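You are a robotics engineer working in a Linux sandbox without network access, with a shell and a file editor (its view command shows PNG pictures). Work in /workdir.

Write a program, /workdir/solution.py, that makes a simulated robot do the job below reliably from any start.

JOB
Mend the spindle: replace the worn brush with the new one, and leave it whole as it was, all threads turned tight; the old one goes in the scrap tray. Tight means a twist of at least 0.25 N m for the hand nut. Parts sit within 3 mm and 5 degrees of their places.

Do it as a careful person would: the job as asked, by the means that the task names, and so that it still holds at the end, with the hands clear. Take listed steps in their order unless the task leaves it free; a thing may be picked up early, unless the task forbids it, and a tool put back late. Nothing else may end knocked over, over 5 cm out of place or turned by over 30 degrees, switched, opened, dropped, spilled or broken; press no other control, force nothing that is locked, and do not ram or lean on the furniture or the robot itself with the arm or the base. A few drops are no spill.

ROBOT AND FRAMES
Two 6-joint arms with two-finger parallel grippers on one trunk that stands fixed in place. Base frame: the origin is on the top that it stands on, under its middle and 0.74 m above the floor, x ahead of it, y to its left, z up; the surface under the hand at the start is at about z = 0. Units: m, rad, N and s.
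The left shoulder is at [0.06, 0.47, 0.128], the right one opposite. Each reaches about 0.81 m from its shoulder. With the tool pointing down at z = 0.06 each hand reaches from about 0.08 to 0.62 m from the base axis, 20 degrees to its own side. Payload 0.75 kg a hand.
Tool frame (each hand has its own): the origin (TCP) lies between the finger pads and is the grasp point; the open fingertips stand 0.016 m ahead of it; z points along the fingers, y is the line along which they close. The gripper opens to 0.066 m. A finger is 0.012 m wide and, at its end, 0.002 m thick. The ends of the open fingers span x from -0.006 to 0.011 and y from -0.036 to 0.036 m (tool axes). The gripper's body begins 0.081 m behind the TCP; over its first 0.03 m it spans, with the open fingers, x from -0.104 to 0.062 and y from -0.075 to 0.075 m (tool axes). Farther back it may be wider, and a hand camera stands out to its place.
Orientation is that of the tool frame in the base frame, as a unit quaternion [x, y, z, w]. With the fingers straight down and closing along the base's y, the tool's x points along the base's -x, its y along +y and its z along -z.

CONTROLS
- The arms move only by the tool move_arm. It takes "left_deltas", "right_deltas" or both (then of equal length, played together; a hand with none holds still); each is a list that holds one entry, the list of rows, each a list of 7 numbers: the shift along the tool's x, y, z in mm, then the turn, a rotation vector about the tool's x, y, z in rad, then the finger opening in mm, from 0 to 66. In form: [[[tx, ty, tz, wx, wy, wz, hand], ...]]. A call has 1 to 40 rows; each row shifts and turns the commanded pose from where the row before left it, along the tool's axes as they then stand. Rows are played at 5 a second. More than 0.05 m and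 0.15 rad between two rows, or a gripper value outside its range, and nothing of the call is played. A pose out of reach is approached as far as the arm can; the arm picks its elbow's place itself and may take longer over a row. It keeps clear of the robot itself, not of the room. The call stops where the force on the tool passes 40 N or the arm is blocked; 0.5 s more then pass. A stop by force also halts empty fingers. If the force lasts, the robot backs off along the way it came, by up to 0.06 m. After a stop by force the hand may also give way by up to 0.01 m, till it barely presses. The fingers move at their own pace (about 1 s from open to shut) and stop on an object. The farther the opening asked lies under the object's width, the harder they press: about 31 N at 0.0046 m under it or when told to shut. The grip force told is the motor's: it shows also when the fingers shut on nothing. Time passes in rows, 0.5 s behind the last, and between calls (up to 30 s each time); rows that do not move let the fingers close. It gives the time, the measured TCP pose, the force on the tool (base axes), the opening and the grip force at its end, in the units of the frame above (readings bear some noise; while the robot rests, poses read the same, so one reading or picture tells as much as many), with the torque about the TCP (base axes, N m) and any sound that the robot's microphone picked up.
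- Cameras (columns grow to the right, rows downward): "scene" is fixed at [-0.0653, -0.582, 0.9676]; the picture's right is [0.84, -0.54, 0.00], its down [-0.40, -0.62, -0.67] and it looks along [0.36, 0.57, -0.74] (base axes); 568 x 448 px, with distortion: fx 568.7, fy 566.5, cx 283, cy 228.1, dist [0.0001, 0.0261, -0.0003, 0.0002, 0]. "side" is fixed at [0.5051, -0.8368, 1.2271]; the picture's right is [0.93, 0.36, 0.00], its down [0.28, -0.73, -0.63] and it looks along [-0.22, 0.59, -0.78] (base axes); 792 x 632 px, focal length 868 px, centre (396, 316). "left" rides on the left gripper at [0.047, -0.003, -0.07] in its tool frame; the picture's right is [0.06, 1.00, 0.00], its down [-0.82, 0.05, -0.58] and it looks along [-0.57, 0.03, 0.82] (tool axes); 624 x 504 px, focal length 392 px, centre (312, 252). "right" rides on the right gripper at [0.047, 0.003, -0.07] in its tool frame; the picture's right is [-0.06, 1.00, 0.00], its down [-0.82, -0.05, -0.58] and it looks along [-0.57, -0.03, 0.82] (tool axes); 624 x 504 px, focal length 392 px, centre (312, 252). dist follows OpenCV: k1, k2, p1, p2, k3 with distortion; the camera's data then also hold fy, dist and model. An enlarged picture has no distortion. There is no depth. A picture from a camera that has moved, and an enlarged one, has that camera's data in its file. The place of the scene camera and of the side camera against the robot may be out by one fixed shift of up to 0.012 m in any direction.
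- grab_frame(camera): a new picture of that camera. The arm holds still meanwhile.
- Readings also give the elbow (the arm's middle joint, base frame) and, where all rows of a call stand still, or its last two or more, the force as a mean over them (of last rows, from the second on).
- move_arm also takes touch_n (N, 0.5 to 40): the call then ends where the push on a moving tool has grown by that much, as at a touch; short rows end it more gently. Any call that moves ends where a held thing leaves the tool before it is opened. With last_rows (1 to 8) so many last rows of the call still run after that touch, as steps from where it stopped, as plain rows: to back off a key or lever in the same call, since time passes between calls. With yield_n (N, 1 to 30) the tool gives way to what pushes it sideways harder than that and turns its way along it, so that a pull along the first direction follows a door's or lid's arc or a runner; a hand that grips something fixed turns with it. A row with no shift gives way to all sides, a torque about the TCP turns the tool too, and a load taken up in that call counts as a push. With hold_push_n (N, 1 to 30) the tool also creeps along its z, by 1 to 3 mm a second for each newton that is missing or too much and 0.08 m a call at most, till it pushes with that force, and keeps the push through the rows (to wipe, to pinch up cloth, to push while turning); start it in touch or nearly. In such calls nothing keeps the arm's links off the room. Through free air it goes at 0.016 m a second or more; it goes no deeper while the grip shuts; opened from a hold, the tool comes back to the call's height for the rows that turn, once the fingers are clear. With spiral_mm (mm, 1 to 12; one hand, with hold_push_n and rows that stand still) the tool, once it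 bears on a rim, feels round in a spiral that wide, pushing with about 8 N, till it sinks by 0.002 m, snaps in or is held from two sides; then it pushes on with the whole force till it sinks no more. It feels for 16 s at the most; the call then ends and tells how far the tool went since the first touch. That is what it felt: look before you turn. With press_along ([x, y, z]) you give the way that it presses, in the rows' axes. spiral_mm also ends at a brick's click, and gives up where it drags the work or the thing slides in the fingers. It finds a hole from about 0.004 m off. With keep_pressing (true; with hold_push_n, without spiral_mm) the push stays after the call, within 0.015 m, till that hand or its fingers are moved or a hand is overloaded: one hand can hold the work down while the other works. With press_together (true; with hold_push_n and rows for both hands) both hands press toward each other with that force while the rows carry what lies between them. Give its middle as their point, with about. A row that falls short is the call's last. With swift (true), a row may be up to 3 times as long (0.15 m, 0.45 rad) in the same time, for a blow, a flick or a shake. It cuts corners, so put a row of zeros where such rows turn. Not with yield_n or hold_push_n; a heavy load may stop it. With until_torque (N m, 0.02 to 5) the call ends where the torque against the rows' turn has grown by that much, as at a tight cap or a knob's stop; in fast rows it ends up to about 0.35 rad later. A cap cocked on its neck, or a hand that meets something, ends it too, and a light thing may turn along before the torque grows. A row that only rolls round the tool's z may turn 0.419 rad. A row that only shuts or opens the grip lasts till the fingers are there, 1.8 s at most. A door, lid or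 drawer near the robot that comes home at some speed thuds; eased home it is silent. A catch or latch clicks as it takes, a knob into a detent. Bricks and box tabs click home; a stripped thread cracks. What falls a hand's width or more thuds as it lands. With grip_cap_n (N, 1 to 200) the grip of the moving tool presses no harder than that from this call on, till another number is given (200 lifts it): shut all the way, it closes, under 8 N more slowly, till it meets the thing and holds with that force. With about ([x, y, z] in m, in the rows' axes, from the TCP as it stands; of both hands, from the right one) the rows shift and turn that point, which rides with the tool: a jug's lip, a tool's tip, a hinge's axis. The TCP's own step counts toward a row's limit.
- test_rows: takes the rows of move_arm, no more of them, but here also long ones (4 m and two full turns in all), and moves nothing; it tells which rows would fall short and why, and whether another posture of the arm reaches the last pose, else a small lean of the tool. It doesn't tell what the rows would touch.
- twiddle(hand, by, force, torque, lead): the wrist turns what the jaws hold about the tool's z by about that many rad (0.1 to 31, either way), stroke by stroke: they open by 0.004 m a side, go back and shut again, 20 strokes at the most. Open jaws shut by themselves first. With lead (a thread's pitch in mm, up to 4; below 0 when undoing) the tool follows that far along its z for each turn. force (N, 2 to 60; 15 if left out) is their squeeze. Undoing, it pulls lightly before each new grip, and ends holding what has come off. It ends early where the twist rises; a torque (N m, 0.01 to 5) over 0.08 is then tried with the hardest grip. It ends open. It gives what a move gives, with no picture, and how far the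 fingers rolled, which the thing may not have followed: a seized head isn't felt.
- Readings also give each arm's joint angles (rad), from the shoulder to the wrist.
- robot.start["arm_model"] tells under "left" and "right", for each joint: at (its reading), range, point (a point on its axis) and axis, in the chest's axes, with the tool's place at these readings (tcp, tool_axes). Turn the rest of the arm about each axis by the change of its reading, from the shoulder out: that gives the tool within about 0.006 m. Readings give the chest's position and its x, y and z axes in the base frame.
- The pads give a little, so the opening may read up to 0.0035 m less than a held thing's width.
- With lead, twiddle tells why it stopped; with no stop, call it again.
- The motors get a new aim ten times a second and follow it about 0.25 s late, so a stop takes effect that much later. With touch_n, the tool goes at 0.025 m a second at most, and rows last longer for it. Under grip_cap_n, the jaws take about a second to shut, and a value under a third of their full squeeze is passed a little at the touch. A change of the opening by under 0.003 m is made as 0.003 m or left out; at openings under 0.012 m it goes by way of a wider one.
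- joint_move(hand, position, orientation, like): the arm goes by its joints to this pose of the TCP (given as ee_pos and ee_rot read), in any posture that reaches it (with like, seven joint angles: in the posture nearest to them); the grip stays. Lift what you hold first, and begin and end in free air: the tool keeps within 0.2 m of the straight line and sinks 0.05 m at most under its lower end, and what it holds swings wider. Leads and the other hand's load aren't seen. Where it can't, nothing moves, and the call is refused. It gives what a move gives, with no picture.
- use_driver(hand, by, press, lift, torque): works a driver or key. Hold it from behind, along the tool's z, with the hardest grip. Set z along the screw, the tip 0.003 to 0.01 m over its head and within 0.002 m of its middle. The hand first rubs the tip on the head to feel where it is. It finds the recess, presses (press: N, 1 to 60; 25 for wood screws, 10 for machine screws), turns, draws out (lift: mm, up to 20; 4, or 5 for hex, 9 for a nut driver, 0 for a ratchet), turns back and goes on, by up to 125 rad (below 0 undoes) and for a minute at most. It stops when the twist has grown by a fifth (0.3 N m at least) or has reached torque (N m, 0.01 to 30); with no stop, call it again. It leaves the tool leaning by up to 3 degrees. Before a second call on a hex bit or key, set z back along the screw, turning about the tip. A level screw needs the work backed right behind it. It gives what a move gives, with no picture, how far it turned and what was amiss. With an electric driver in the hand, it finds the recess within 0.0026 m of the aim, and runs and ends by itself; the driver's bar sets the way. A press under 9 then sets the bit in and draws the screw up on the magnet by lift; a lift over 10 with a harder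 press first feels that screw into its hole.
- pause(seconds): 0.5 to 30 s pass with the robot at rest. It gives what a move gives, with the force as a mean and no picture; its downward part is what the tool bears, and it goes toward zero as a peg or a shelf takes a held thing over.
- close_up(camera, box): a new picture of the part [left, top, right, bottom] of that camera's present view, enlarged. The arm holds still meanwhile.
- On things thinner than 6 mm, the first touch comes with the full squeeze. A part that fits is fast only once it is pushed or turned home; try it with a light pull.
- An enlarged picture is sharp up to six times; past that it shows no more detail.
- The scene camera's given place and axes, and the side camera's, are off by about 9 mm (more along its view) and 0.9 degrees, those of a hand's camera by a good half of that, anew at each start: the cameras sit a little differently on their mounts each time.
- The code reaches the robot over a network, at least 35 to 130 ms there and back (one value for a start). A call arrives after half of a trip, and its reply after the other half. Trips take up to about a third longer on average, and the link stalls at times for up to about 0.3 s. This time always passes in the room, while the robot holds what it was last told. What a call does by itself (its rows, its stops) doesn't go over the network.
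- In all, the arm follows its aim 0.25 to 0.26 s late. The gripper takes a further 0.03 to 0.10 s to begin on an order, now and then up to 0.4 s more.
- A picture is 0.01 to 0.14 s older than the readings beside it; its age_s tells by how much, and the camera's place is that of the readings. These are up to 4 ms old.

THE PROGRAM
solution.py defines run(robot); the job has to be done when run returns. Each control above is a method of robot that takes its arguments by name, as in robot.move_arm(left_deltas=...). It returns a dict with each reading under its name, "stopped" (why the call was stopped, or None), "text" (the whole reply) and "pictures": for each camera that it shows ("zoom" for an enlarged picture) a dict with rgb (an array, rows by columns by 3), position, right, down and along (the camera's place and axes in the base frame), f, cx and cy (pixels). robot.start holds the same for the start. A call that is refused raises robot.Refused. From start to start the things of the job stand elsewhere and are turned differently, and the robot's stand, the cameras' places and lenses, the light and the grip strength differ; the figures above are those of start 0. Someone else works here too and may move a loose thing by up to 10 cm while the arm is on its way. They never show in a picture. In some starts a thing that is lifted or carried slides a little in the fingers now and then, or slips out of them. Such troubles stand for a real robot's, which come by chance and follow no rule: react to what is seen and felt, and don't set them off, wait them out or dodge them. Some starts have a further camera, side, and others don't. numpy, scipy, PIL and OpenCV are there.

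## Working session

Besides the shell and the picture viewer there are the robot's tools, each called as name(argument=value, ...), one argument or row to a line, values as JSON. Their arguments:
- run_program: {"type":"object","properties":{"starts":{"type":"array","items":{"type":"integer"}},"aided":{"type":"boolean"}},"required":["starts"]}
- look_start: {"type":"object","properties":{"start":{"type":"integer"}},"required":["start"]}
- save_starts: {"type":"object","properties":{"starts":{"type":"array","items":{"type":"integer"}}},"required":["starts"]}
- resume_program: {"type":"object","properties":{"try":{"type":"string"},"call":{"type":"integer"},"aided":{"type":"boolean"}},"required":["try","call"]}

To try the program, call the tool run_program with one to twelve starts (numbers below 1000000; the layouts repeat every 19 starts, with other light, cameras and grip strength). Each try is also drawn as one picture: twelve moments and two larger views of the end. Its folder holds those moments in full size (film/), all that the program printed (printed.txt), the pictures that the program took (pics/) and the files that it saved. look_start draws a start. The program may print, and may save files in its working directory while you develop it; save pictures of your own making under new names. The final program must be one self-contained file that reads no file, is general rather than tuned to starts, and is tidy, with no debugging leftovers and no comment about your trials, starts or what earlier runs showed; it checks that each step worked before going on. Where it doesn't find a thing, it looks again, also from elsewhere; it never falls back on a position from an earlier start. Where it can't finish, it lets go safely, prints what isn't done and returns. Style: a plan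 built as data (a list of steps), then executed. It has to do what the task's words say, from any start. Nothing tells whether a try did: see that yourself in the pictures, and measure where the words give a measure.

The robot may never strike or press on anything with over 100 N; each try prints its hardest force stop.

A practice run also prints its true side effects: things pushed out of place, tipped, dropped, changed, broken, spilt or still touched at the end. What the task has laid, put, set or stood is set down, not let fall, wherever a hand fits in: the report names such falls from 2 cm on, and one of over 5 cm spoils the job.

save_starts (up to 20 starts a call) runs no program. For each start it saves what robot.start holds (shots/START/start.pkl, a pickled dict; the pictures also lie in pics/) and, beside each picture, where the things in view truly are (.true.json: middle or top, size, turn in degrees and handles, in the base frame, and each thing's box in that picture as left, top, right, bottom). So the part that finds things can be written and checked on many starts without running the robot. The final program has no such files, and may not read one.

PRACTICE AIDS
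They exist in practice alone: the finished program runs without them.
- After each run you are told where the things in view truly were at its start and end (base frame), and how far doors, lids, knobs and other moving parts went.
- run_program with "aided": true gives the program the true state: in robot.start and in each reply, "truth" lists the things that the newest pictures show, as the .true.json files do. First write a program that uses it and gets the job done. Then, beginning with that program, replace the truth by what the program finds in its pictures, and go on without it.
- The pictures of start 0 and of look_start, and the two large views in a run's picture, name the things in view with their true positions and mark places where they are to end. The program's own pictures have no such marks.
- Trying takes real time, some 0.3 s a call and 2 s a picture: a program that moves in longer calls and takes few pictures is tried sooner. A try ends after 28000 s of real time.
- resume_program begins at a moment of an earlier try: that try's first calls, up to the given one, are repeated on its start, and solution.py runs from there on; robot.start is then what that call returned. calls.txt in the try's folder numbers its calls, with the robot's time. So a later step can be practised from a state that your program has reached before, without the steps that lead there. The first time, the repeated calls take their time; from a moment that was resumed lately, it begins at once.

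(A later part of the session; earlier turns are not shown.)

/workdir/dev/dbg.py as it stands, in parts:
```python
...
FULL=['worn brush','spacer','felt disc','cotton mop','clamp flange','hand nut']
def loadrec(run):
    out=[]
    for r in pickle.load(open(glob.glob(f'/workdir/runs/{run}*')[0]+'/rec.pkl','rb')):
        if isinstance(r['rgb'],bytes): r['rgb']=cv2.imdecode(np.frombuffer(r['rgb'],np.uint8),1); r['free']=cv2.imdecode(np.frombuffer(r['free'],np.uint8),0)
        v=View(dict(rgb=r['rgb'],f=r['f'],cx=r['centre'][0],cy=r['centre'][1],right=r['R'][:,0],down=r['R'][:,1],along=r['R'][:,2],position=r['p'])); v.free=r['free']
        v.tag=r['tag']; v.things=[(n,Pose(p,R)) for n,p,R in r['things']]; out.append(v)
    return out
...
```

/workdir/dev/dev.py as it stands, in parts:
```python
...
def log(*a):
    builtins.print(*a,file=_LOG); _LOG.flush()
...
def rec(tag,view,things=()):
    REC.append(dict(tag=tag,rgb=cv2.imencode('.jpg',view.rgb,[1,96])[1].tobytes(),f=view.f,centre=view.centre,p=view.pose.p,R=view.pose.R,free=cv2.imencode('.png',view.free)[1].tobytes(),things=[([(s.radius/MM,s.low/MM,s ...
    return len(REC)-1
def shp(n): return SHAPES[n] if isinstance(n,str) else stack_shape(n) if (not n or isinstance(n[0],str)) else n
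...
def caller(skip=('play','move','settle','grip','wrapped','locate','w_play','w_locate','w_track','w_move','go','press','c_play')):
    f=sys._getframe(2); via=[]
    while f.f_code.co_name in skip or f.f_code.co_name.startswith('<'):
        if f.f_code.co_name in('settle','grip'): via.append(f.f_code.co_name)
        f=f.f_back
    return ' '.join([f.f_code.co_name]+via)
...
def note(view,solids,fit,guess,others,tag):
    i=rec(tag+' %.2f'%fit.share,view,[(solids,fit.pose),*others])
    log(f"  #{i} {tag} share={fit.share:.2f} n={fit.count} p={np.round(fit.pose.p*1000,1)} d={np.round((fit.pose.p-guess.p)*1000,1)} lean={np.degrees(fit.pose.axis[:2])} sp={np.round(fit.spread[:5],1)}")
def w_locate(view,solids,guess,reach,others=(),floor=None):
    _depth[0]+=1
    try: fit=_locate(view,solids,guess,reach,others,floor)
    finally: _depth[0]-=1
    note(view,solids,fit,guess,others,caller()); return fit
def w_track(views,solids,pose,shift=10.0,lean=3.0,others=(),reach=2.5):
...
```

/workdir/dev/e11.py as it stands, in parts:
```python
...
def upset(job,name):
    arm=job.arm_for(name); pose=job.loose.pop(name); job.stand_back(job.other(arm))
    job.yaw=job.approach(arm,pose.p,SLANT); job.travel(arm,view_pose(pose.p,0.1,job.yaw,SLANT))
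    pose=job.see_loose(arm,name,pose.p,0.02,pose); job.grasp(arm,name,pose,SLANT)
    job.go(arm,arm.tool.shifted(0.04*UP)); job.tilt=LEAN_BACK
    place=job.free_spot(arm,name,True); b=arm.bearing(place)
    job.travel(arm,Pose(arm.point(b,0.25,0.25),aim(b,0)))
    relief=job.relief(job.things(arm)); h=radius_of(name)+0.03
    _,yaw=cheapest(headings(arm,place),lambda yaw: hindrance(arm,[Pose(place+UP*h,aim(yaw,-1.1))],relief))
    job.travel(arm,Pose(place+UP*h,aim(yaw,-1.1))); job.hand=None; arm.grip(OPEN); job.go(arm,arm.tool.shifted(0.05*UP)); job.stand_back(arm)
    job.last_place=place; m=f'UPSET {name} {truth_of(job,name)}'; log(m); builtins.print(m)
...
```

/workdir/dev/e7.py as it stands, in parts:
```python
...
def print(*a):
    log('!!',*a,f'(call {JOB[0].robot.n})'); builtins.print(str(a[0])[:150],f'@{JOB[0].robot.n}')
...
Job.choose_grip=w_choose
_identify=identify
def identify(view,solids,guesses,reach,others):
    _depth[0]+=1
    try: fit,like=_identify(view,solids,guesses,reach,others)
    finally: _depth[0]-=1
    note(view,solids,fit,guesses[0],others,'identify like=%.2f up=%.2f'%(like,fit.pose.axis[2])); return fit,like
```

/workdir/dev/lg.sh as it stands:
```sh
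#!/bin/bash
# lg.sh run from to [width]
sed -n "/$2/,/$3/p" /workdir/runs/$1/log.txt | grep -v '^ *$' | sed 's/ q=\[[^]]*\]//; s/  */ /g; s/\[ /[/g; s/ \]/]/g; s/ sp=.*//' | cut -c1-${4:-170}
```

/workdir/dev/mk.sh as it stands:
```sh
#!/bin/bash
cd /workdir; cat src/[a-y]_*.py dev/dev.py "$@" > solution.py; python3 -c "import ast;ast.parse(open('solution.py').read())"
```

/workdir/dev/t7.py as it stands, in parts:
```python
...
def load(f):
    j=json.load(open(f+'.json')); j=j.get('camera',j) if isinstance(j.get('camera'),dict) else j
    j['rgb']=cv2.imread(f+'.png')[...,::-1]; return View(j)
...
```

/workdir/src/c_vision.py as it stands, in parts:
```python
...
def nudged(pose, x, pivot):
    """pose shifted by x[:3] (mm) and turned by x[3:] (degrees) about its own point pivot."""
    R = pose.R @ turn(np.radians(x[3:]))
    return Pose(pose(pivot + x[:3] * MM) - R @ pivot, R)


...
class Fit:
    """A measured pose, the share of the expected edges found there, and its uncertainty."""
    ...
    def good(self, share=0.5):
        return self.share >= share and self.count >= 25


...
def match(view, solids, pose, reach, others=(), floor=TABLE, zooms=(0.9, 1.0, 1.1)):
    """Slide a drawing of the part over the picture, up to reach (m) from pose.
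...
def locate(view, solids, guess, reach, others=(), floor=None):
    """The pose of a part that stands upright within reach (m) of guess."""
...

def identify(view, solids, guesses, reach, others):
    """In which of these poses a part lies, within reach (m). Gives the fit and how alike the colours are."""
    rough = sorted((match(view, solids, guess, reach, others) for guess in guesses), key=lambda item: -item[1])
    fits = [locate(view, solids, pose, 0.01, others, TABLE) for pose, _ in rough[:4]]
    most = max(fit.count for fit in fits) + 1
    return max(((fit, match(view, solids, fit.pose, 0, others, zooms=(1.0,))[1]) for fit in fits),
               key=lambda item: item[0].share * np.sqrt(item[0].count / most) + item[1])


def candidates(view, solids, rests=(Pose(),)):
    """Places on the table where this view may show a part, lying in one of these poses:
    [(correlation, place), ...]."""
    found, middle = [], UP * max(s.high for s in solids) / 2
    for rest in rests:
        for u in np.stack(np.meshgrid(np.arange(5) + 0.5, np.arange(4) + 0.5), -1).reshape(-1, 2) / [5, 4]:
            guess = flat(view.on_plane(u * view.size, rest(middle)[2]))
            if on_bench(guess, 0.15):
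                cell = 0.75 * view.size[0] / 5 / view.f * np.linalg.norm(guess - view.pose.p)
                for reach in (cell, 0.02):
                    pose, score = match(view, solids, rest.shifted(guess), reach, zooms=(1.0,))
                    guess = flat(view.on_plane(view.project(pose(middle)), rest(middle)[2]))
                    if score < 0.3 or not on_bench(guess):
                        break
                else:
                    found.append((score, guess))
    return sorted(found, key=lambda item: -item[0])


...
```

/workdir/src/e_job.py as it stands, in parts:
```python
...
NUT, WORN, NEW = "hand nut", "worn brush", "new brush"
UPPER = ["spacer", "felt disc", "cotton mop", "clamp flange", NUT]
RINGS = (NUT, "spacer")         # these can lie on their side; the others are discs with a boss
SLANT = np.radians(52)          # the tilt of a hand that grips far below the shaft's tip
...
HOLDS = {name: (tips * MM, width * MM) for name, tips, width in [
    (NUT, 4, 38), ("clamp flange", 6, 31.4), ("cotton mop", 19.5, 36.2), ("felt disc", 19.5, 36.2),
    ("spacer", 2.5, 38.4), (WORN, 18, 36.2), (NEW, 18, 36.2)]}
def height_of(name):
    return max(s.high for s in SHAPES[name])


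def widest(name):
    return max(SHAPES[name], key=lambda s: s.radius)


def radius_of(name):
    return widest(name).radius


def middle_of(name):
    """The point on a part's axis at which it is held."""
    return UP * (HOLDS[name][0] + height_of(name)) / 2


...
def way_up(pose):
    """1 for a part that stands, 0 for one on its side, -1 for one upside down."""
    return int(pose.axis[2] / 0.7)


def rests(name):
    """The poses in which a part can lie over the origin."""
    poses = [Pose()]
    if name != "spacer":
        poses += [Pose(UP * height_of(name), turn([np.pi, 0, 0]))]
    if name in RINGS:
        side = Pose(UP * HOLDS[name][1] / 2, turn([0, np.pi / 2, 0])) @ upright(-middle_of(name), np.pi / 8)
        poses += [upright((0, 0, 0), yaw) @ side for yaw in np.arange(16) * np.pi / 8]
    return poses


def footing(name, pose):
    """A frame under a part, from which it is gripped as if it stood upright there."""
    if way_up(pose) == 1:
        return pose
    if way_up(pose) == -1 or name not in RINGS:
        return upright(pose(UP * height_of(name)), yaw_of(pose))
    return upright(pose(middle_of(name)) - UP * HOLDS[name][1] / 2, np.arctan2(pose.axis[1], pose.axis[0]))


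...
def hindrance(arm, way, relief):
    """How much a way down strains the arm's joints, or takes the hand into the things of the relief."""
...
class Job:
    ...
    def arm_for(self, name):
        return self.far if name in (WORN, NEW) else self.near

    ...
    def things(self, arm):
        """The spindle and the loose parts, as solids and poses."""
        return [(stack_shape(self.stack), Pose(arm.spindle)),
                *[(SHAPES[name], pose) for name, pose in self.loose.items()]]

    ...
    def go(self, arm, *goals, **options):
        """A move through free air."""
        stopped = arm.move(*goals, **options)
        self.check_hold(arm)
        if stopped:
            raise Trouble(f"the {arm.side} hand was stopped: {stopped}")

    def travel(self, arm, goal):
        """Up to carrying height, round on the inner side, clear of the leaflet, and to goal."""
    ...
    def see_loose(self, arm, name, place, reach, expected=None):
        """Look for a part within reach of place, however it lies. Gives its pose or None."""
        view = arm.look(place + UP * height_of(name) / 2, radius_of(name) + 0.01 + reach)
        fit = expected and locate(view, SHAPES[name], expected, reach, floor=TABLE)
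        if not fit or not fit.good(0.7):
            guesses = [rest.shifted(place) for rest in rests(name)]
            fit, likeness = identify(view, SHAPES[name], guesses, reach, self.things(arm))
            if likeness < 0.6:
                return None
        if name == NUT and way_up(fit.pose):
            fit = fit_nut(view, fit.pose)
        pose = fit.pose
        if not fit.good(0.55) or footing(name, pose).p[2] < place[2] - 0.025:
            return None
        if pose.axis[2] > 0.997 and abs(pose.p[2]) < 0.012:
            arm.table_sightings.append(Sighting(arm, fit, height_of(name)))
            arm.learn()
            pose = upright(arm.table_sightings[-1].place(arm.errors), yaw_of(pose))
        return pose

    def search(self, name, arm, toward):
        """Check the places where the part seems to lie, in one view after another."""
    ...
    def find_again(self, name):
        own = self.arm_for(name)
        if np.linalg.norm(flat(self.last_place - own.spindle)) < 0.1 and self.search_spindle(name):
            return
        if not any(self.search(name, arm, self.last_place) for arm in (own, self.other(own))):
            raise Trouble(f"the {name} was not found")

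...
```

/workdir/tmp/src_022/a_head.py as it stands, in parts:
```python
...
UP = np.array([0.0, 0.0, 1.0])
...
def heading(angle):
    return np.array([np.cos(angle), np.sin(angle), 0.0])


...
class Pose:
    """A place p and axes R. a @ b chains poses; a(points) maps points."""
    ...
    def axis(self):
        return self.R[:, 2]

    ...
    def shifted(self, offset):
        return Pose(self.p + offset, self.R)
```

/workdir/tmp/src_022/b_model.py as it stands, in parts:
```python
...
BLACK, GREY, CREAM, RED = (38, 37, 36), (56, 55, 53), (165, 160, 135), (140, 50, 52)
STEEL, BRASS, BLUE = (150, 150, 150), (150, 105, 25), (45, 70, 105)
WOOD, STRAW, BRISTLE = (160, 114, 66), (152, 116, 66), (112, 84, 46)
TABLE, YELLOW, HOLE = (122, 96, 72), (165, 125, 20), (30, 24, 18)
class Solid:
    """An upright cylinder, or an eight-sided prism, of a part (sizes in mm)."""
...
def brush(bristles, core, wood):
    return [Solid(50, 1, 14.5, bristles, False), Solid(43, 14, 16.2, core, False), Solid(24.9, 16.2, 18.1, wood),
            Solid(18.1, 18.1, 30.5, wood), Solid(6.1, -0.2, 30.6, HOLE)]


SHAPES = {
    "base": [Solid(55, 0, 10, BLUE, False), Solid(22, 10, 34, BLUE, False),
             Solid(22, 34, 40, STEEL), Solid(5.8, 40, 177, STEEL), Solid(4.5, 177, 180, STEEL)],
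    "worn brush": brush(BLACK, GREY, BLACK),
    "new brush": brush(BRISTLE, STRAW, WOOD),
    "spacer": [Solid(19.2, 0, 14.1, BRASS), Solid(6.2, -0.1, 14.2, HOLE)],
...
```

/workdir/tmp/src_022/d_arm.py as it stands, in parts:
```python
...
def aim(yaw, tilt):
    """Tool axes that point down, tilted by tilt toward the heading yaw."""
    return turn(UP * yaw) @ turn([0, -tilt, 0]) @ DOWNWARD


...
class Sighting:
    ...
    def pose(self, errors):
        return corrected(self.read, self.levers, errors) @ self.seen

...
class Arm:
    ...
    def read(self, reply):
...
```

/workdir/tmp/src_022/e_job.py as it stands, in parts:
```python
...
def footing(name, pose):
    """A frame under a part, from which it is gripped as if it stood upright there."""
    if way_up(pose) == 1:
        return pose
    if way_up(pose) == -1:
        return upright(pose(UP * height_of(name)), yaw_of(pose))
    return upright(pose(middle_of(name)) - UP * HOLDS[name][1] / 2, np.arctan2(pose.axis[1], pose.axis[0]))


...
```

run_program(
  starts=[0,3,7,10],
  aided=true,
)

```text
start 0: the program ran to its end; ended at 327 s after 155 calls; force stops 0; side effects: none; picture: runs/024_start0/film.png
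truly, at the start (base frame, m): new brush middle [0.178, -0.146, 0.016], turned 81.0 degrees; felt disc middle [0.28, 0.2, 0.1], turned -90.0 degrees; cotton mop middle [0.28, 0.2, 0.131], turned -90.0 degrees; clamp flange middle [0.28, 0.2, 0.155], turned -90.0 degrees; hand nut middle [0.28, 0.2, 0.174], turned -90.0 degrees; worn brush middle [0.28, 0.2, 0.056], turned -90.0 degrees; scrap tray top [0.44, -0.175, 0.004], turned -90.0 degrees; leaflet middle [0.546, 0.352, 0.133], turned -78.0 degrees
truly, at the end (base frame, m): 
UPSET new brush None
Trying to recover new brush: the new brush was not found. @87
Trying to recover new brush: the new brush was not found. @121
Trying to recover new brush: the new brush was not found. @155
Not done: recover new brush; after new brush; take off the hand nut; take off the clamp flange; upset clamp flange; recover clamp flange; after clamp  @155

start 3: the program ran to its end; ended at 296 s after 140 calls; force stops 0; side effects: none; picture: runs/024_start3/film.png
truly, at the start (base frame, m): new brush middle [0.285, -0.194, 0.016], turned 135.0 degrees; felt disc middle [0.28, 0.15, 0.1], turned -90.0 degrees; cotton mop middle [0.28, 0.15, 0.131], turned -90.0 degrees; clamp flange middle [0.28, 0.15, 0.155], turned -90.0 degrees; hand nut middle [0.28, 0.15, 0.174], turned -90.0 degrees; worn brush middle [0.28, 0.15, 0.056], turned -90.0 degrees; scrap tray top [0.316, -0.014, 0.004], turned -75.0 degrees; scrap tray middle [0.316, -0.014, 0.013], turned -75.0 degrees; leaflet middle [0.592, 0.16, 0.133], turned -96.0 degrees
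truly, at the end (base frame, m): new brush middle [0.392, -0.156, 0.051], turned 10.0 degrees; felt disc middle [0.28, 0.15, 0.1], turned -90.0 degrees; cotton mop middle [0.28, 0.15, 0.131], turned -90.0 degrees; clamp flange middle [0.28, 0.15, 0.155], turned -90.0 degrees; hand nut middle [0.28, 0.15, 0.174], turned -90.0 degrees; worn brush middle [0.28, 0.15, 0.056], turned -90.0 degrees; scrap tray top [0.316, -0.014, 0.004], turned -75.0 degrees
UPSET new brush ([392, -156, 51], 90)
Trying to recover new brush: the new brush was not found. @80
Trying to recover new brush: the new brush was not found. @110
Trying to recover new brush: the new brush was not found. @140
Not done: recover new brush; after new brush; take off the hand nut; take off the clamp flange; upset clamp flange; recover clamp flange; after clamp  @140

start 7: the program ran to its end; ended at 83 s after 45 calls; force stops 0; side effects: none; picture: runs/024_start7/film.png
truly, at the start (base frame, m): new brush middle [0.319, -0.258, 0.016], turned -3.0 degrees; felt disc middle [0.28, 0.1, 0.1], turned -90.0 degrees; cotton mop middle [0.28, 0.1, 0.131], turned -90.0 degrees; clamp flange middle [0.28, 0.1, 0.155], turned -90.0 degrees; hand nut middle [0.28, 0.1, 0.174], turned -90.0 degrees; worn brush middle [0.28, 0.1, 0.056], turned -90.0 degrees; scrap tray top [0.234, -0.073, 0.004], turned -137.0 degrees; scrap tray middle [0.234, -0.073, 0.013], turned -137.0 degrees; leaflet middle [0.544, -0.014, 0.133], turned -103.0 degrees
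truly, at the end (base frame, m): new brush middle [0.238, -0.244, 0.016], turned -2.0 degrees; spacer middle [0.28, 0.1, 0.078], turned -90.0 degrees; felt disc middle [0.28, 0.1, 0.1], turned -90.0 degrees; cotton mop middle [0.28, 0.1, 0.131], turned -90.0 degrees; clamp flange middle [0.28, 0.1, 0.155], turned -90.0 degrees; hand nut middle [0.28, 0.1, 0.174], turned -90.0 degrees; worn brush middle [0.28, 0.1, 0.056], turned -90.0 degrees; scrap tray top [0.234, -0.073, 0.004], turned -137.0 degrees; scrap tray middle [0.234, -0.073, 0.013], turned -137.0 degrees; leaflet middle [0.544, -0.014, 0.133], turned -103.0 degrees
Trying to upset new brush: the fingers did not close on the new brush. @44
CRASH KeyError('new brush')

start 10: the program ran to its end; ended at 85 s after 44 calls; force stops 0; side effects: none; picture: runs/024_start10/film.png
truly, at the start (base frame, m): new brush middle [0.215, -0.02, 0.016], turned -83.0 degrees; felt disc middle [0.18, 0.15, 0.1], turned -90.0 degrees; cotton mop middle [0.18, 0.15, 0.131], turned -90.0 degrees; clamp flange middle [0.18, 0.15, 0.155], turned -90.0 degrees; hand nut middle [0.18, 0.15, 0.174], turned -90.0 degrees; worn brush middle [0.18, 0.15, 0.056], turned -90.0 degrees; scrap tray top [0.143, -0.256, 0.004], turned -18.0 degrees; leaflet middle [0.509, 0.25, 0.133], turned -86.0 degrees; scrap tray middle [0.143, -0.256, 0.013], turned -18.0 degrees
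truly, at the end (base frame, m): new brush middle [0.191, -0.07, 0.016], turned -81.0 degrees; spacer middle [0.18, 0.15, 0.078], turned -90.0 degrees; felt disc middle [0.18, 0.15, 0.1], turned -90.0 degrees; cotton mop middle [0.18, 0.15, 0.131], turned -90.0 degrees; clamp flange middle [0.18, 0.15, 0.155], turned -90.0 degrees; hand nut middle [0.18, 0.15, 0.174], turned -90.0 degrees; worn brush middle [0.18, 0.15, 0.056], turned -90.0 degrees; scrap tray top [0.143, -0.256, 0.004], turned -18.0 degrees; scrap tray middle [0.143, -0.256, 0.013], turned -18.0 degrees; leaflet middle [0.509, 0.25, 0.133], turned -86.0 degrees
Trying to upset new brush: the fingers did not close on the new brush. @43
CRASH KeyError('new brush')
```

```bash
cd /workdir && python3 - <<'E'
p='src/e_job.py'; s=open(p).read()
def rep(a,b):
    global s
    assert s.count(a)==1,(s.count(a),a)
    s=s.replace(a,b)
rep('''RINGS = (NUT, "spacer")         # these can lie on their side; the others are discs with a boss''','''RINGS = (NUT, "spacer")         # the other parts are discs with a boss''')
rep('''    if name in RINGS:
        side = Pose(UP * HOLDS[name][1] / 2,''','''    if name != "clamp flange":
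        side = Pose(UP * radius_of(name),''')
rep('''    if way_up(pose) == -1 or name not in RINGS:''','''    if way_up(pose) == -1:''')
rep('''pose(middle_of(name)) - UP * HOLDS[name][1] / 2,''','''pose(middle_of(name)) - UP * radius_of(name),''')
rep('''def radius_of(name):
    return widest(name).radius
''','''def radius_of(name):
    return HOLDS[name][1] / 2 if name in RINGS else widest(name).radius
''')
open(p,'w').write(s)
p='dev/e11.py'; s=open(p).read()
rep("    arm=job.arm_for(name); pose=","    if name not in job.loose: job.find_again(name)\n    job.last_place=job.loose[name].p; arm=job.arm_for(name); pose=")
rep("h=radius_of(name)+0.03","h=0.115")
s=s.replace("-1.1)","-1.5)")
rep("job.travel(arm,Pose(place+UP*h,aim(yaw,-1.5)));","job.go(arm,Pose(place+UP*0.23,aim(yaw,0)),Pose(place+UP*h,aim(yaw,-1.5)));")
rep("hindrance(arm,[Pose(place+UP*h","hindrance(arm,[Pose(place+UP*0.23,aim(yaw,0)),Pose(place+UP*h")
open(p,'w').write(s)
E
dev/mk.sh dev/e7.py dev/e11.py
```

```text
(no output)
```

run_program(
  starts=[0,2,4,7],
  aided=true,
)

```text
start 0: the program ran to its end; ended at 319 s after 99 calls; force stops 0; side effects: none; picture: runs/025_start0/film.png
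truly, at the start (base frame, m): new brush middle [0.178, -0.146, 0.016], turned 81.0 degrees; felt disc middle [0.28, 0.2, 0.1], turned -90.0 degrees; cotton mop middle [0.28, 0.2, 0.131], turned -90.0 degrees; clamp flange middle [0.28, 0.2, 0.155], turned -90.0 degrees; hand nut middle [0.28, 0.2, 0.174], turned -90.0 degrees; worn brush middle [0.28, 0.2, 0.056], turned -90.0 degrees; scrap tray top [0.44, -0.175, 0.004], turned -90.0 degrees; leaflet middle [0.546, 0.352, 0.133], turned -78.0 degrees
truly, at the end (base frame, m): new brush middle [0.283, -0.153, -0.007], turned -71.0 degrees; felt disc middle [0.28, 0.2, 0.1], turned -90.0 degrees; cotton mop middle [0.28, 0.2, 0.131], turned -90.0 degrees; clamp flange middle [0.28, 0.2, 0.155], turned -90.0 degrees; hand nut middle [0.28, 0.2, 0.174], turned -90.0 degrees; worn brush middle [0.28, 0.2, 0.056], turned -90.0 degrees; scrap tray top [0.44, -0.175, 0.004], turned -90.0 degrees; leaflet middle [0.546, 0.352, 0.133], turned -78.0 degrees
Trying to upset new brush: the fingers did not close on the new brush. @43
Trying to upset new brush: the right hand can't reach [ 0.24 -0.2   0.16]. @60
Trying to upset new brush: the new brush was not found. @99
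Not done: upset new brush; recover new brush; after new brush; take off the hand nut; take off the clamp flange; upset clamp flange; recover clamp fla @99

start 2: the program ran to its end; ended at 532 s after 134 calls; force stops 0; side effects: none; picture: runs/025_start2/film.png
truly, at the start (base frame, m): new brush middle [0.325, 0.06, 0.016], turned -37.0 degrees; felt disc middle [0.23, 0.2, 0.1], turned -90.0 degrees; cotton mop middle [0.23, 0.2, 0.131], turned -90.0 degrees; clamp flange middle [0.23, 0.2, 0.155], turned -90.0 degrees; hand nut middle [0.23, 0.2, 0.174], turned -90.0 degrees; worn brush middle [0.23, 0.2, 0.056], turned -90.0 degrees; scrap tray top [0.39, -0.175, 0.004], turned -90.0 degrees; leaflet middle [0.6, 0.108, 0.133], turned -88.0 degrees; scrap tray middle [0.39, -0.175, 0.013], turned -90.0 degrees
truly, at the end (base frame, m): new brush middle [0.116, -0.199, 0.051], turned -91.0 degrees; felt disc middle [0.23, 0.2, 0.1], turned -90.0 degrees; cotton mop middle [0.23, 0.2, 0.131], turned -90.0 degrees; clamp flange middle [0.23, 0.2, 0.155], turned -90.0 degrees; hand nut middle [0.23, 0.2, 0.174], turned -90.0 degrees; worn brush middle [0.23, 0.2, 0.056], turned -90.0 degrees; scrap tray top [0.39, -0.175, 0.004], turned -90.0 degrees
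UPSET new brush ([116, -199, 51], 90)
Trying to recover new brush: the new brush is not where it lay. @67
Trying to recover new brush: the new brush was not found. @102
Trying to recover new brush: the new brush was not found. @134
Not done: recover new brush; after new brush; take off the hand nut; take off the clamp flange; upset clamp flange; recover clamp flange; after clamp  @134

start 4: the program ran to its end; ended at 685 s after 165 calls; force stops 0; side effects: none; picture: runs/025_start4/film.png
truly, at the start (base frame, m): new brush middle [0.307, -0.217, 0.016], turned 39.0 degrees; felt disc middle [0.23, 0.2, 0.1], turned -90.0 degrees; cotton mop middle [0.23, 0.2, 0.131], turned -90.0 degrees; clamp flange middle [0.23, 0.2, 0.155], turned -90.0 degrees; hand nut middle [0.23, 0.2, 0.174], turned -90.0 degrees; worn brush middle [0.23, 0.2, 0.056], turned -90.0 degrees; scrap tray top [0.255, -0.008, 0.004], turned 147.0 degrees; leaflet middle [0.541, 0.092, 0.133], turned -102.0 degrees; scrap tray middle [0.255, -0.008, 0.013], turned 147.0 degrees
truly, at the end (base frame, m): new brush middle [0.114, -0.164, 0.016], turned 37.0 degrees; felt disc middle [0.23, 0.2, 0.1], turned -90.0 degrees; cotton mop middle [0.23, 0.2, 0.131], turned -90.0 degrees; clamp flange middle [0.23, 0.2, 0.155], turned -90.0 degrees; hand nut middle [0.23, 0.2, 0.174], turned -90.0 degrees; worn brush middle [0.23, 0.2, 0.056], turned -90.0 degrees; scrap tray top [0.255, -0.008, 0.004], turned 147.0 degrees
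UPSET new brush ([114, -164, 16], 180)
Trying to recover new brush: the new brush was not found. @89
Trying to recover new brush: the new brush was not found. @129
Trying to recover new brush: the new brush was not found. @165
Not done: recover new brush; after new brush; take off the hand nut; take off the clamp flange; upset clamp flange; recover clamp flange; after clamp  @165

start 7: the program ran to its end; ended at 611 s after 144 calls; force stops 0; side effects: none; picture: runs/025_start7/film.png
truly, at the start (base frame, m): new brush middle [0.319, -0.258, 0.016], turned -3.0 degrees; felt disc middle [0.28, 0.1, 0.1], turned -90.0 degrees; cotton mop middle [0.28, 0.1, 0.131], turned -90.0 degrees; clamp flange middle [0.28, 0.1, 0.155], turned -90.0 degrees; hand nut middle [0.28, 0.1, 0.174], turned -90.0 degrees; worn brush middle [0.28, 0.1, 0.056], turned -90.0 degrees; scrap tray top [0.234, -0.073, 0.004], turned -137.0 degrees; scrap tray middle [0.234, -0.073, 0.013], turned -137.0 degrees; leaflet middle [0.544, -0.014, 0.133], turned -103.0 degrees
truly, at the end (base frame, m): new brush middle [0.183, -0.18, 0.031], turned 133.0 degrees; felt disc middle [0.28, 0.1, 0.1], turned -90.0 degrees; cotton mop middle [0.28, 0.1, 0.131], turned -90.0 degrees; clamp flange middle [0.28, 0.1, 0.155], turned -90.0 degrees; hand nut middle [0.28, 0.1, 0.174], turned -90.0 degrees; worn brush middle [0.28, 0.1, 0.056], turned -90.0 degrees; scrap tray top [0.235, -0.073, 0.004], turned -137.0 degrees
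UPSET new brush ([183, -180, 31], 18)
Trying to recover new brush: the new brush was not found. @80
Trying to recover new brush: the new brush was not found. @112
Trying to recover new brush: the new brush was not found. @144
Not done: recover new brush; after new brush; take off the hand nut; take off the clamp flange; upset clamp flange; recover clamp flange; after clamp  @144
```

```bash
cd /workdir && for s in 2 4 7 0; do echo "## $s"; dev/lg.sh 025_start$s "UPSET\|can't reach" "not found" 150 | grep "like=\|UPSET\|see_loose\|!!" | head -9; done; python3 - <<'E'
import cv2,numpy as np,glob
ims=[]
for s in (2,4,7):
    fs=sorted(glob.glob(f'/workdir/runs/025_start{s}/pics/*.png')); k=[i for i,f in enumerate(fs) if 'scene' in f][-1]
    fs=[f for f in fs[k+1:] if 'side' not in f][:4]
    for f in fs:
        im=cv2.resize(cv2.imread(f),(400,323)); im=(255*(im/255.)**0.75).astype(np.uint8); cv2.putText(im,f'{s} '+f.split('/')[-1],(3,14),0,0.5,(0,255,255),1); ims.append(im)
cv2.imwrite('tmp/b.jpg',np.vstack([np.hstack(ims[i:i+4]) for i in range(0,12,4)]))
E
```

```text
## 2
UPSET new brush ([116, -199, 51], 90)
 #17 identify like=0.56 up=0.02 share=0.88 n=91 p=[106.2 -201.2 62.4] d=[-18.4 -4.7 62.4] lean=[57.27 -1.24]
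 #22 identify like=0.62 up=0.01 share=0.75 n=70 p=[107. -201. 61.] d=[-33.4 24.5 61.] lean=[57.29 -0.7]
 #23 see_loose share=0.58 n=41 p=[124.1 -198.3 12.7] d=[17.1 2.6 -48.3] lean=[54.84 -2.16]
 #28 identify like=0.51 up=0.27 share=0.49 n=50 p=[135.6 -190.4 1.1] d=[4.3 10.8 -10.1] lean=[55.03 -2.87]
!! Trying to recover new brush: the new brush is not where it lay. (call 67)
 #33 identify like=0.56 up=0.02 share=0.93 n=93 p=[106.5 -201.1 62.] d=[-19.3 -4.2 62.] lean=[57.28 -1.04]
 #38 identify like=0.58 up=0.06 share=0.72 n=95 p=[107.7 -201.9 61.2] d=[-32.8 21.7 61.2] lean=[57.19 -0.25]
 #43 identify like=0.52 up=0.02 share=0.80 n=74 p=[105.3 -228.3 18.3] d=[-16.8 -36.6 18.3] lean=[57.28 0.23]
## 4
UPSET new brush ([114, -164, 16], 180)
 #17 identify like=0.55 up=0.95 share=0.54 n=106 p=[102.9 -152.4 -0.2] d=[-2.9 10.8 -0.2] lean=[4.46 -17.92]
 #22 identify like=0.26 up=0.32 share=0.38 n=56 p=[674.2 23.4 -25.2] d=[67.4 68.7 -25.2] lean=[-23.6 48.88]
 #27 identify like=0.26 up=0.33 share=0.37 n=55 p=[661.5 12.3 -1.8] d=[25.1 47.8 -1.8] lean=[-24.2 48.43]
 #32 identify like=0.28 up=-0.28 share=0.35 n=21 p=[-99.7 143.8 160.8] d=[-24.2 -10.7 160.8] lean=[55.06 -0.58]
 #37 identify like=0.39 up=-1.00 share=1.00 n=46 p=[105.1 -164.9 32.9] d=[-20.9 45.9 32.9] lean=[-0.08 -1.17]
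 #42 identify like=0.38 up=-1.00 share=1.00 n=46 p=[123.9 -156.6 34.4] d=[-2.9 3.1 34.4] lean=[0.18 1.01]
!! Trying to recover new brush: the new brush was not found. (call 89)
## 7
UPSET new brush ([183, -180, 31], 18)
 #17 identify like=0.55 up=0.99 share=0.47 n=101 p=[189.2 -174.9 -0.1] d=[2. 3.2 -0.1] lean=[-6.78 -5.07]
 #22 identify like=0.11 up=0.24 share=0.39 n=64 p=[589. -206.4 97.] d=[-36.2 -31.6 97.] lean=[-13.03 54.05]
!! Trying to recover new brush: the new brush was not found. (call 80)
## 0
!! Trying to upset new brush: the right hand can't reach [0.24 -0.2 0.16]. (call 60)
 #23 identify like=0.56 up=-1.00 share=1.00 n=46 p=[281.6 -152.2 14.2] d=[4. 5.6 14.2] lean=[0.74 0.09]
 #28 identify like=0.55 up=-1.00 share=1.00 n=46 p=[276.6 -153.2 9.4] d=[3.6 -8.3 9.4] lean=[-0.04 -0.5]
 #33 identify like=0.50 up=0.00 share=0.00 n=0 p=[530.1 130.2 131.4] d=[40.3 30.1 131.4] lean=[-0. -57.3]
 #38 identify like=0.78 up=-0.03 share=0.27 n=19 p=[324. 228.6 33.8] d=[1.2 -15.3 33.8] lean=[53.67 19.95]
!! Trying to upset new brush: the new brush was not found. (call 99)
```

View /workdir/tmp/b.jpg

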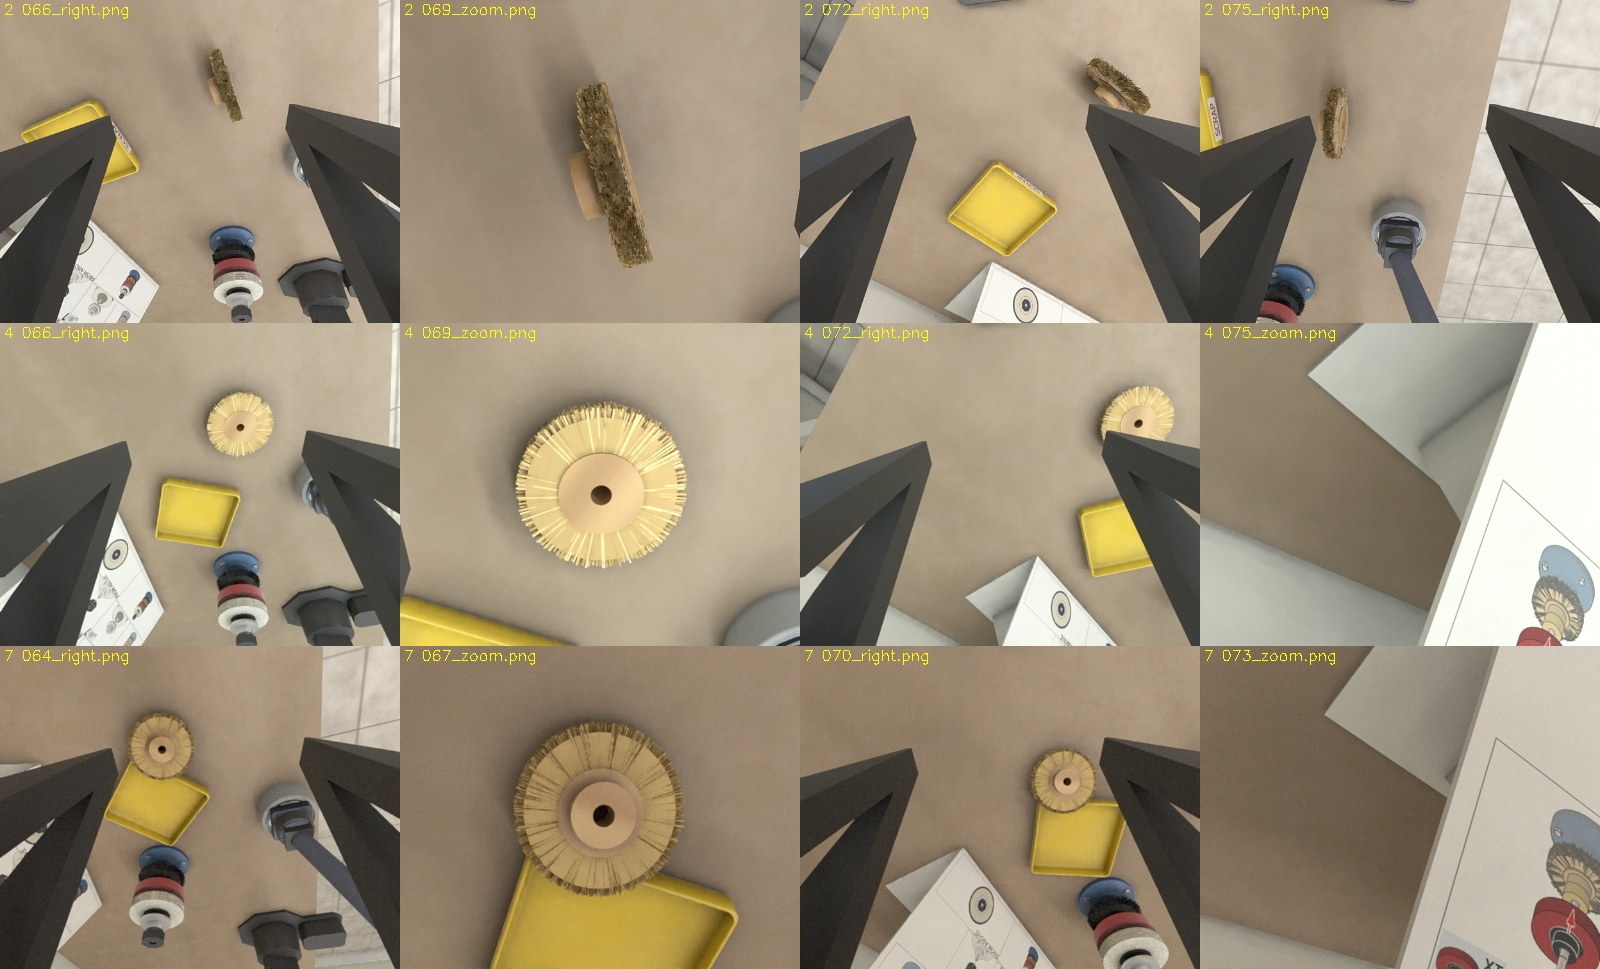

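```bash
cd /workdir && python3 - <<'E'
def edit(p):
    global s,path
    path=p; s=open(p).read()
def rep(a,b):
    global s
    assert s.count(a)==1,(s.count(a),a)
    s=s.replace(a,b); open(path,'w').write(s)
edit('src/b_model.py')
rep('''    return [Solid(50, 1, 14.5, bristles, False), Solid(43, 14, 16.2, core, False), Solid(24.9, 16.2, 18.1, wood),
            Solid(18.1, 18.1, 30.5, wood), Solid(6.1, -0.2, 30.6, HOLE)]''','''    return [Solid(50, 2, 14.5, bristles, False), Solid(43, 1.7, 16.2, core, False), Solid(24.9, 0, 1.7, wood),
            Solid(24.9, 16.2, 18.1, wood), Solid(18.1, 18.1, 30.5, wood), Solid(6.1, -0.2, 30.6, HOLE)]''')
edit('src/c_vision.py')
a=s.index('def identify('); b=s.index('def candidates(')
rep(s[a:b],'''def identify(view, solids, guesses, reach, others):
    """In which of these poses a part lies, within reach (m), or whether it leans on something from one
    of them. Gives the fit, or None if the part is not there."""
    def rated(starts):
        fits = [locate(view, solids, pose, 0.01, others, TABLE) for pose in starts]
        return [(fit, match(view, solids, fit.pose, 0, others, zooms=(1.0,))[1]) for fit in fits]

    def best(items):
        most = max(fit.count for fit, _ in items) + 1
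        return max(items, key=lambda item: item[0].share * np.sqrt(item[0].count / most) + item[1])

    rough = sorted((match(view, solids, guess, reach, others) for guess in guesses), key=lambda item: -item[1])
    items = rated([pose for pose, score in rough[:4] if score > 0.25])
    if not items:
        return None
    if not best(items)[0].good(0.8):
        middle = UP * max(s.high for s in solids) / 2
        items += rated([nudged(pose, np.r_[0, 0, 0, 22 * heading(k * np.pi / 3)], middle)
                        for pose, score in rough[:2] if score > 0.4 for k in range(6)])
    fit, likeness = best(items)
    return fit if fit.good(0.55) and likeness > 0.4 and fit.share + likeness > 1.25 else None


''')
edit('src/e_job.py')
rep('''            fit, likeness = identify(view, SHAPES[name], guesses, reach, self.things(arm))
            if likeness < 0.6:
                return None
''','''            fit = identify(view, SHAPES[name], guesses, reach, self.things(arm))
            if fit is None:
                return None
''')
edit('dev/e7.py')
a=s.index('_identify=identify')
rep(s[a:],'''_identify=identify
def identify(view,solids,guesses,reach,others):
    _depth[0]+=2
    try: fit=_identify(view,solids,guesses,reach,others)
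    finally: _depth[0]-=2
    f=fit or Fit(guesses[0],0,0,np.zeros(6))
    note(view,solids,f,guesses[0],others,'identify like=%.2f up=%.2f'%(match(view,solids,f.pose,0,others,zooms=(1.0,))[1],f.pose.axis[2])); return fit
''')
edit('dev/dev.py')
rep("    note(view,solids,fit,guess,others,caller()); return fit","    if not _depth[0]: note(view,solids,fit,guess,others,caller())\n    return fit")
E
cat > dev/t8.py <<'E'
exec(open('/workdir/dev/dbg.py').read())
import time,re
from multiprocessing import Pool
def name_of(sol):
    return {(51,RED):'felt disc',(51,CREAM):'cotton mop',(50,BLACK):WORN,(50,BRISTLE):NEW,(19,BRASS):'spacer',(28,STEEL):'clamp flange',(11,STEEL):NUT}[(int(sol[0][0]+.01),tuple(sol[0][3]))]
jobs=[]
for run in sys.argv[1:]:
  for d in sorted(glob.glob(f'/workdir/runs/{run}')):
    seen=[]; truth=''
    for l in open(d+'/log.txt'):
        m=re.search(r'(DROP|UPSET).*(\(\[.*\)|None)',l)
        if m: truth=m[2]
        m=re.search(r'#(\d+) identify like=(\S+) up=(\S+) share=(\S+) n=(\d+) p=\[([^]]*)\] d=\[([^]]*)\]',l)
        if m and truth:
            place=(np.array(m[6].split(),float)-np.array(m[7].split(),float))/1000
            if all(np.linalg.norm(place-q)>0.012 for q in seen): seen.append(place); jobs.append((d.split('/')[-1],int(m[1]),place,truth))
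def f(job):
    cv2.setNumThreads(1)
    d,i,place,truth=job; v=loadrec(d)[i]; name=name_of(v.things[0][0]); others=[(shp(n),p) for n,p in v.things[1:]]
    t=time.time(); fit=identify(v,SHAPES[name],[r.shifted(place) for r in rests(name)],0.04,others)
    tp=re.findall(r'-?\d+',truth); near=bool(tp) and np.linalg.norm(np.array(tp[:2],float)/1000-place[:2])<0.05
    if not fit: return f'{d} #{i} {name[:6]} {place*1000//1} {truth} MISSED' if near else None
    return f'{d} #{i} {name[:6]} {truth} -> {np.round(fit.pose(UP*height_of(name)/2)*1000)} {np.degrees(np.arccos(fit.pose.axis[2])):.0f} share {fit.share:.2f} n {fit.count} like {match(v,SHAPES[name],fit.pose,0,others,zooms=(1.0,))[1]:.2f} {time.time()-t:.0f}s'
with Pool(8) as p: R=p.map(f,jobs,1)
print(len(R)); print('\n'.join(r for r in R if r))
E
nproc; OMP_NUM_THREADS=1 OPENBLAS_NUM_THREADS=1 python3 dev/t8.py '025_*' '023_*' | sed 's/  */ /g; s/_start/_/'
```

```text
2
Still running in the background as job /tmp/bash_jobs.1000/718bf8baaae7 (pid 6609).
```

```bash
cd /tmp/bash_jobs.1000/718bf8baaae7 && ls; cat rc 2>/dev/null; cat stdout stderr | head -90; ps aux | grep t8.py | head -3
```

```text
pid
stderr
stdout
waiter
2
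```

```bash
cd /workdir && kill -- -$(cat /tmp/bash_jobs.1000/718bf8baaae7/pid); sleep 2; ps aux | grep -c "t8.py"; python3 - <<'E'
p='dev/dbg.py'; s=open(p).read()
s=s.replace("def loadrec(run):","def loadrec(run,only=None):").replace("    for r in pickle.load(open(glob.glob(f'/workdir/runs/{run}*')[0]+'/rec.pkl','rb')):\n","    for i,r in enumerate(pickle.load(open(sorted(glob.glob(f'/workdir/runs/{run}*'))[0]+'/rec.pkl','rb'))):\n        if only is not None and i!=only: continue\n")
open(p,'w').write(s)
p='dev/t8.py'; s=open(p).read()
s=s.replace("v=loadrec(d)[i]","v=loadrec(d,i)[0]")
s=s[:s.index('with Pool')]+'''def isnear(j):
    tp=re.findall(r'-?\\d+',j[3]); return bool(tp) and np.linalg.norm(np.array(tp[:2],float)/1000-j[2][:2])<0.05
print(len(jobs),sum(map(isnear,jobs)),flush=True)
jobs=[j for j in jobs if isnear(j)]+[j for j in jobs if not isnear(j)][::5]
with Pool(2) as p:
    for r in p.imap(f,jobs):
        if r: print(r,flush=True)
'''
open(p,'w').write(s)
E
OMP_NUM_THREADS=1 OPENBLAS_NUM_THREADS=1 timeout 500 python3 dev/t8.py '025_*' | sed -u 's/  */ /g; s/_start/_/'
```

```text
1
12 7
025_2 #17 new br ([116, -199, 51], 90) -> [ 123. -198. 53.] 89 share 0.77 n 165 like 0.65 18s
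025_2 #22 new br ([116, -199, 51], 90) -> [ 123. -199. 55.] 90 share 0.78 n 87 like 0.65 10s
025_2 #28 new br ([116, -199, 51], 90) -> [ 120. -200. 53.] 90 share 0.81 n 142 like 0.54 5s
025_4 #17 new br ([114, -164, 16], 180) -> [ 105. -166. 24.] 180 share 0.87 n 140 like 0.67 5s
025_4 #37 new br ([114, -164, 16], 180) -> [ 105. -168. 24.] 180 share 0.83 n 133 like 0.67 5s
025_4 #42 new br ([114, -164, 16], 180) -> [ 124. -154. 23.] 179 share 0.88 n 142 like 0.67 5s
025_7 #17 new br ([183, -180, 31], 18) -> [ 185. -183. 40.] 18 share 0.81 n 157 like 0.46 18s
```

```bash
cd /workdir && OMP_NUM_THREADS=1 OPENBLAS_NUM_THREADS=1 timeout 540 python3 dev/t8.py '023_*' | sed -u 's/  */ /g; s/_start/_/; s/023_//'
```

```text
56 28
0 #20 hand n ([294, 417, 11], 0) -> [294. 414. 14.] 0 share 0.96 n 154 like 0.80 4s
0 #51 new br ([228, 8, 27], 13) -> [227. 9. 35.] 13 share 0.81 n 191 like 0.66 5s
1 #20 hand n ([196, -74, 11], 180) -> [196. -72. 14.] 179 share 0.81 n 210 like 0.74 4s
1 #38 clamp ([97, 202, 9], 0) -> [ 97. 203. 12.] 0 share 0.86 n 200 like 0.85 1s
1 #48 felt d ([-101, 109, 16], 0) -> [-99. 111. 17.] 0 share 0.86 n 348 like 0.93 5s
1 #60 new br ([141, -83, 16], 0) -> [137. -86. 25.] 0 share 0.93 n 208 like 0.77 5s
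11 #30 hand n ([272, 277, 11], 0) -> [277. 277. 14.] 0 share 0.81 n 136 like 0.76 5s
11 #46 hand n ([178, 268, 11], 0) -> [184. 267. 14.] 0 share 0.85 n 140 like 0.72 4s
11 #105 clamp ([62, 297, 9], 0) -> [ 68. 298. 1.] 177 share 1.00 n 131 like 0.87 1s
11 #118 hand n ([295, 466, 11], 0) -> [298. 465. 13.] 0 share 0.96 n 153 like 0.80 4s
2 #41 spacer ([443, 559, 7], 0) -> [438. 558. 15.] 1 share 0.96 n 158 like 0.86 4s
2 #65 clamp ([113, 245, 9], 0) -> [111. 247. 14.] 1 share 0.77 n 164 like 0.93 11s
3 #25 hand n ([478, 170, 19], 90) -> [468. 176. 23.] 90 share 0.94 n 203 like 0.70 4s
3 #38 hand n ([339, 336, 11], 0) -> [327. 339. 15.] 0 share 1.00 n 158 like 0.79 4s
6 #20 hand n ([206, 279, 11], 0) -> [214. 281. 15.] 0 share 0.97 n 156 like 0.73 3s
6 #33 clamp ([278, 558, 9], 0) -> [285. 560. 12.] 0 share 0.86 n 189 like 0.93 1s
6 #43 felt d ([289, 507, 26], 12) -> [295. 509. 28.] 12 share 0.86 n 326 like 0.97 5s
6 #88 cotton ([231, 222, 45], 44) -> [239. 225. 48.] 44 share 0.98 n 275 like 0.88 16s
7 #34 hand n ([265, 289, 19], 90) -> [266. 293. 24.] 90 share 0.97 n 174 like 0.81 4s
7 #44 hand n ([265, 289, 19], 90) -> [247. 320. 14.] 0 share 1.00 n 160 like 0.75 4s
7 #56 hand n ([278, 348, 11], 180) -> [278. 352. 14.] 180 share 0.88 n 233 like 0.87 4s
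7 #68 hand n ([278, 348, 11], 180) -> [279. 369. 15.] 180 share 0.91 n 225 like 0.87 4s
7 #80 hand n ([162, 198, 19], 90) -> [164. 202. 23.] 90 share 0.98 n 171 like 0.77 3s
7 #129 spacer ([379, 148, 7], 0) -> [379. 156. 15.] 1 share 0.95 n 157 like 0.86 4s
7 #158 hand n ([239, 306, 11], 0) -> [238. 312. 14.] 0 share 0.98 n 157 like 0.74 4s
8 #61 spacer ([181, 233, 7], 180) -> [188. 237. 16.] 1 share 0.96 n 158 like 0.88 4s
8 #86 hand n ([266, 361, 11], 0) -> [272. 362. 14.] 0 share 0.99 n 159 like 0.77 4s
9 #36 worn b ([237, 52, 24], 11) -> [257. 69. 35.] 11 share 0.92 n 196 like 0.55 5s
10 #32 spacer None -> [305. 755. 15.] 1 share 0.96 n 159 like 0.87 4s
3 #73 felt d ([339, 336, 11], 0) -> [358. 610. 18.] 0 share 0.85 n 342 like 0.95 4s
```

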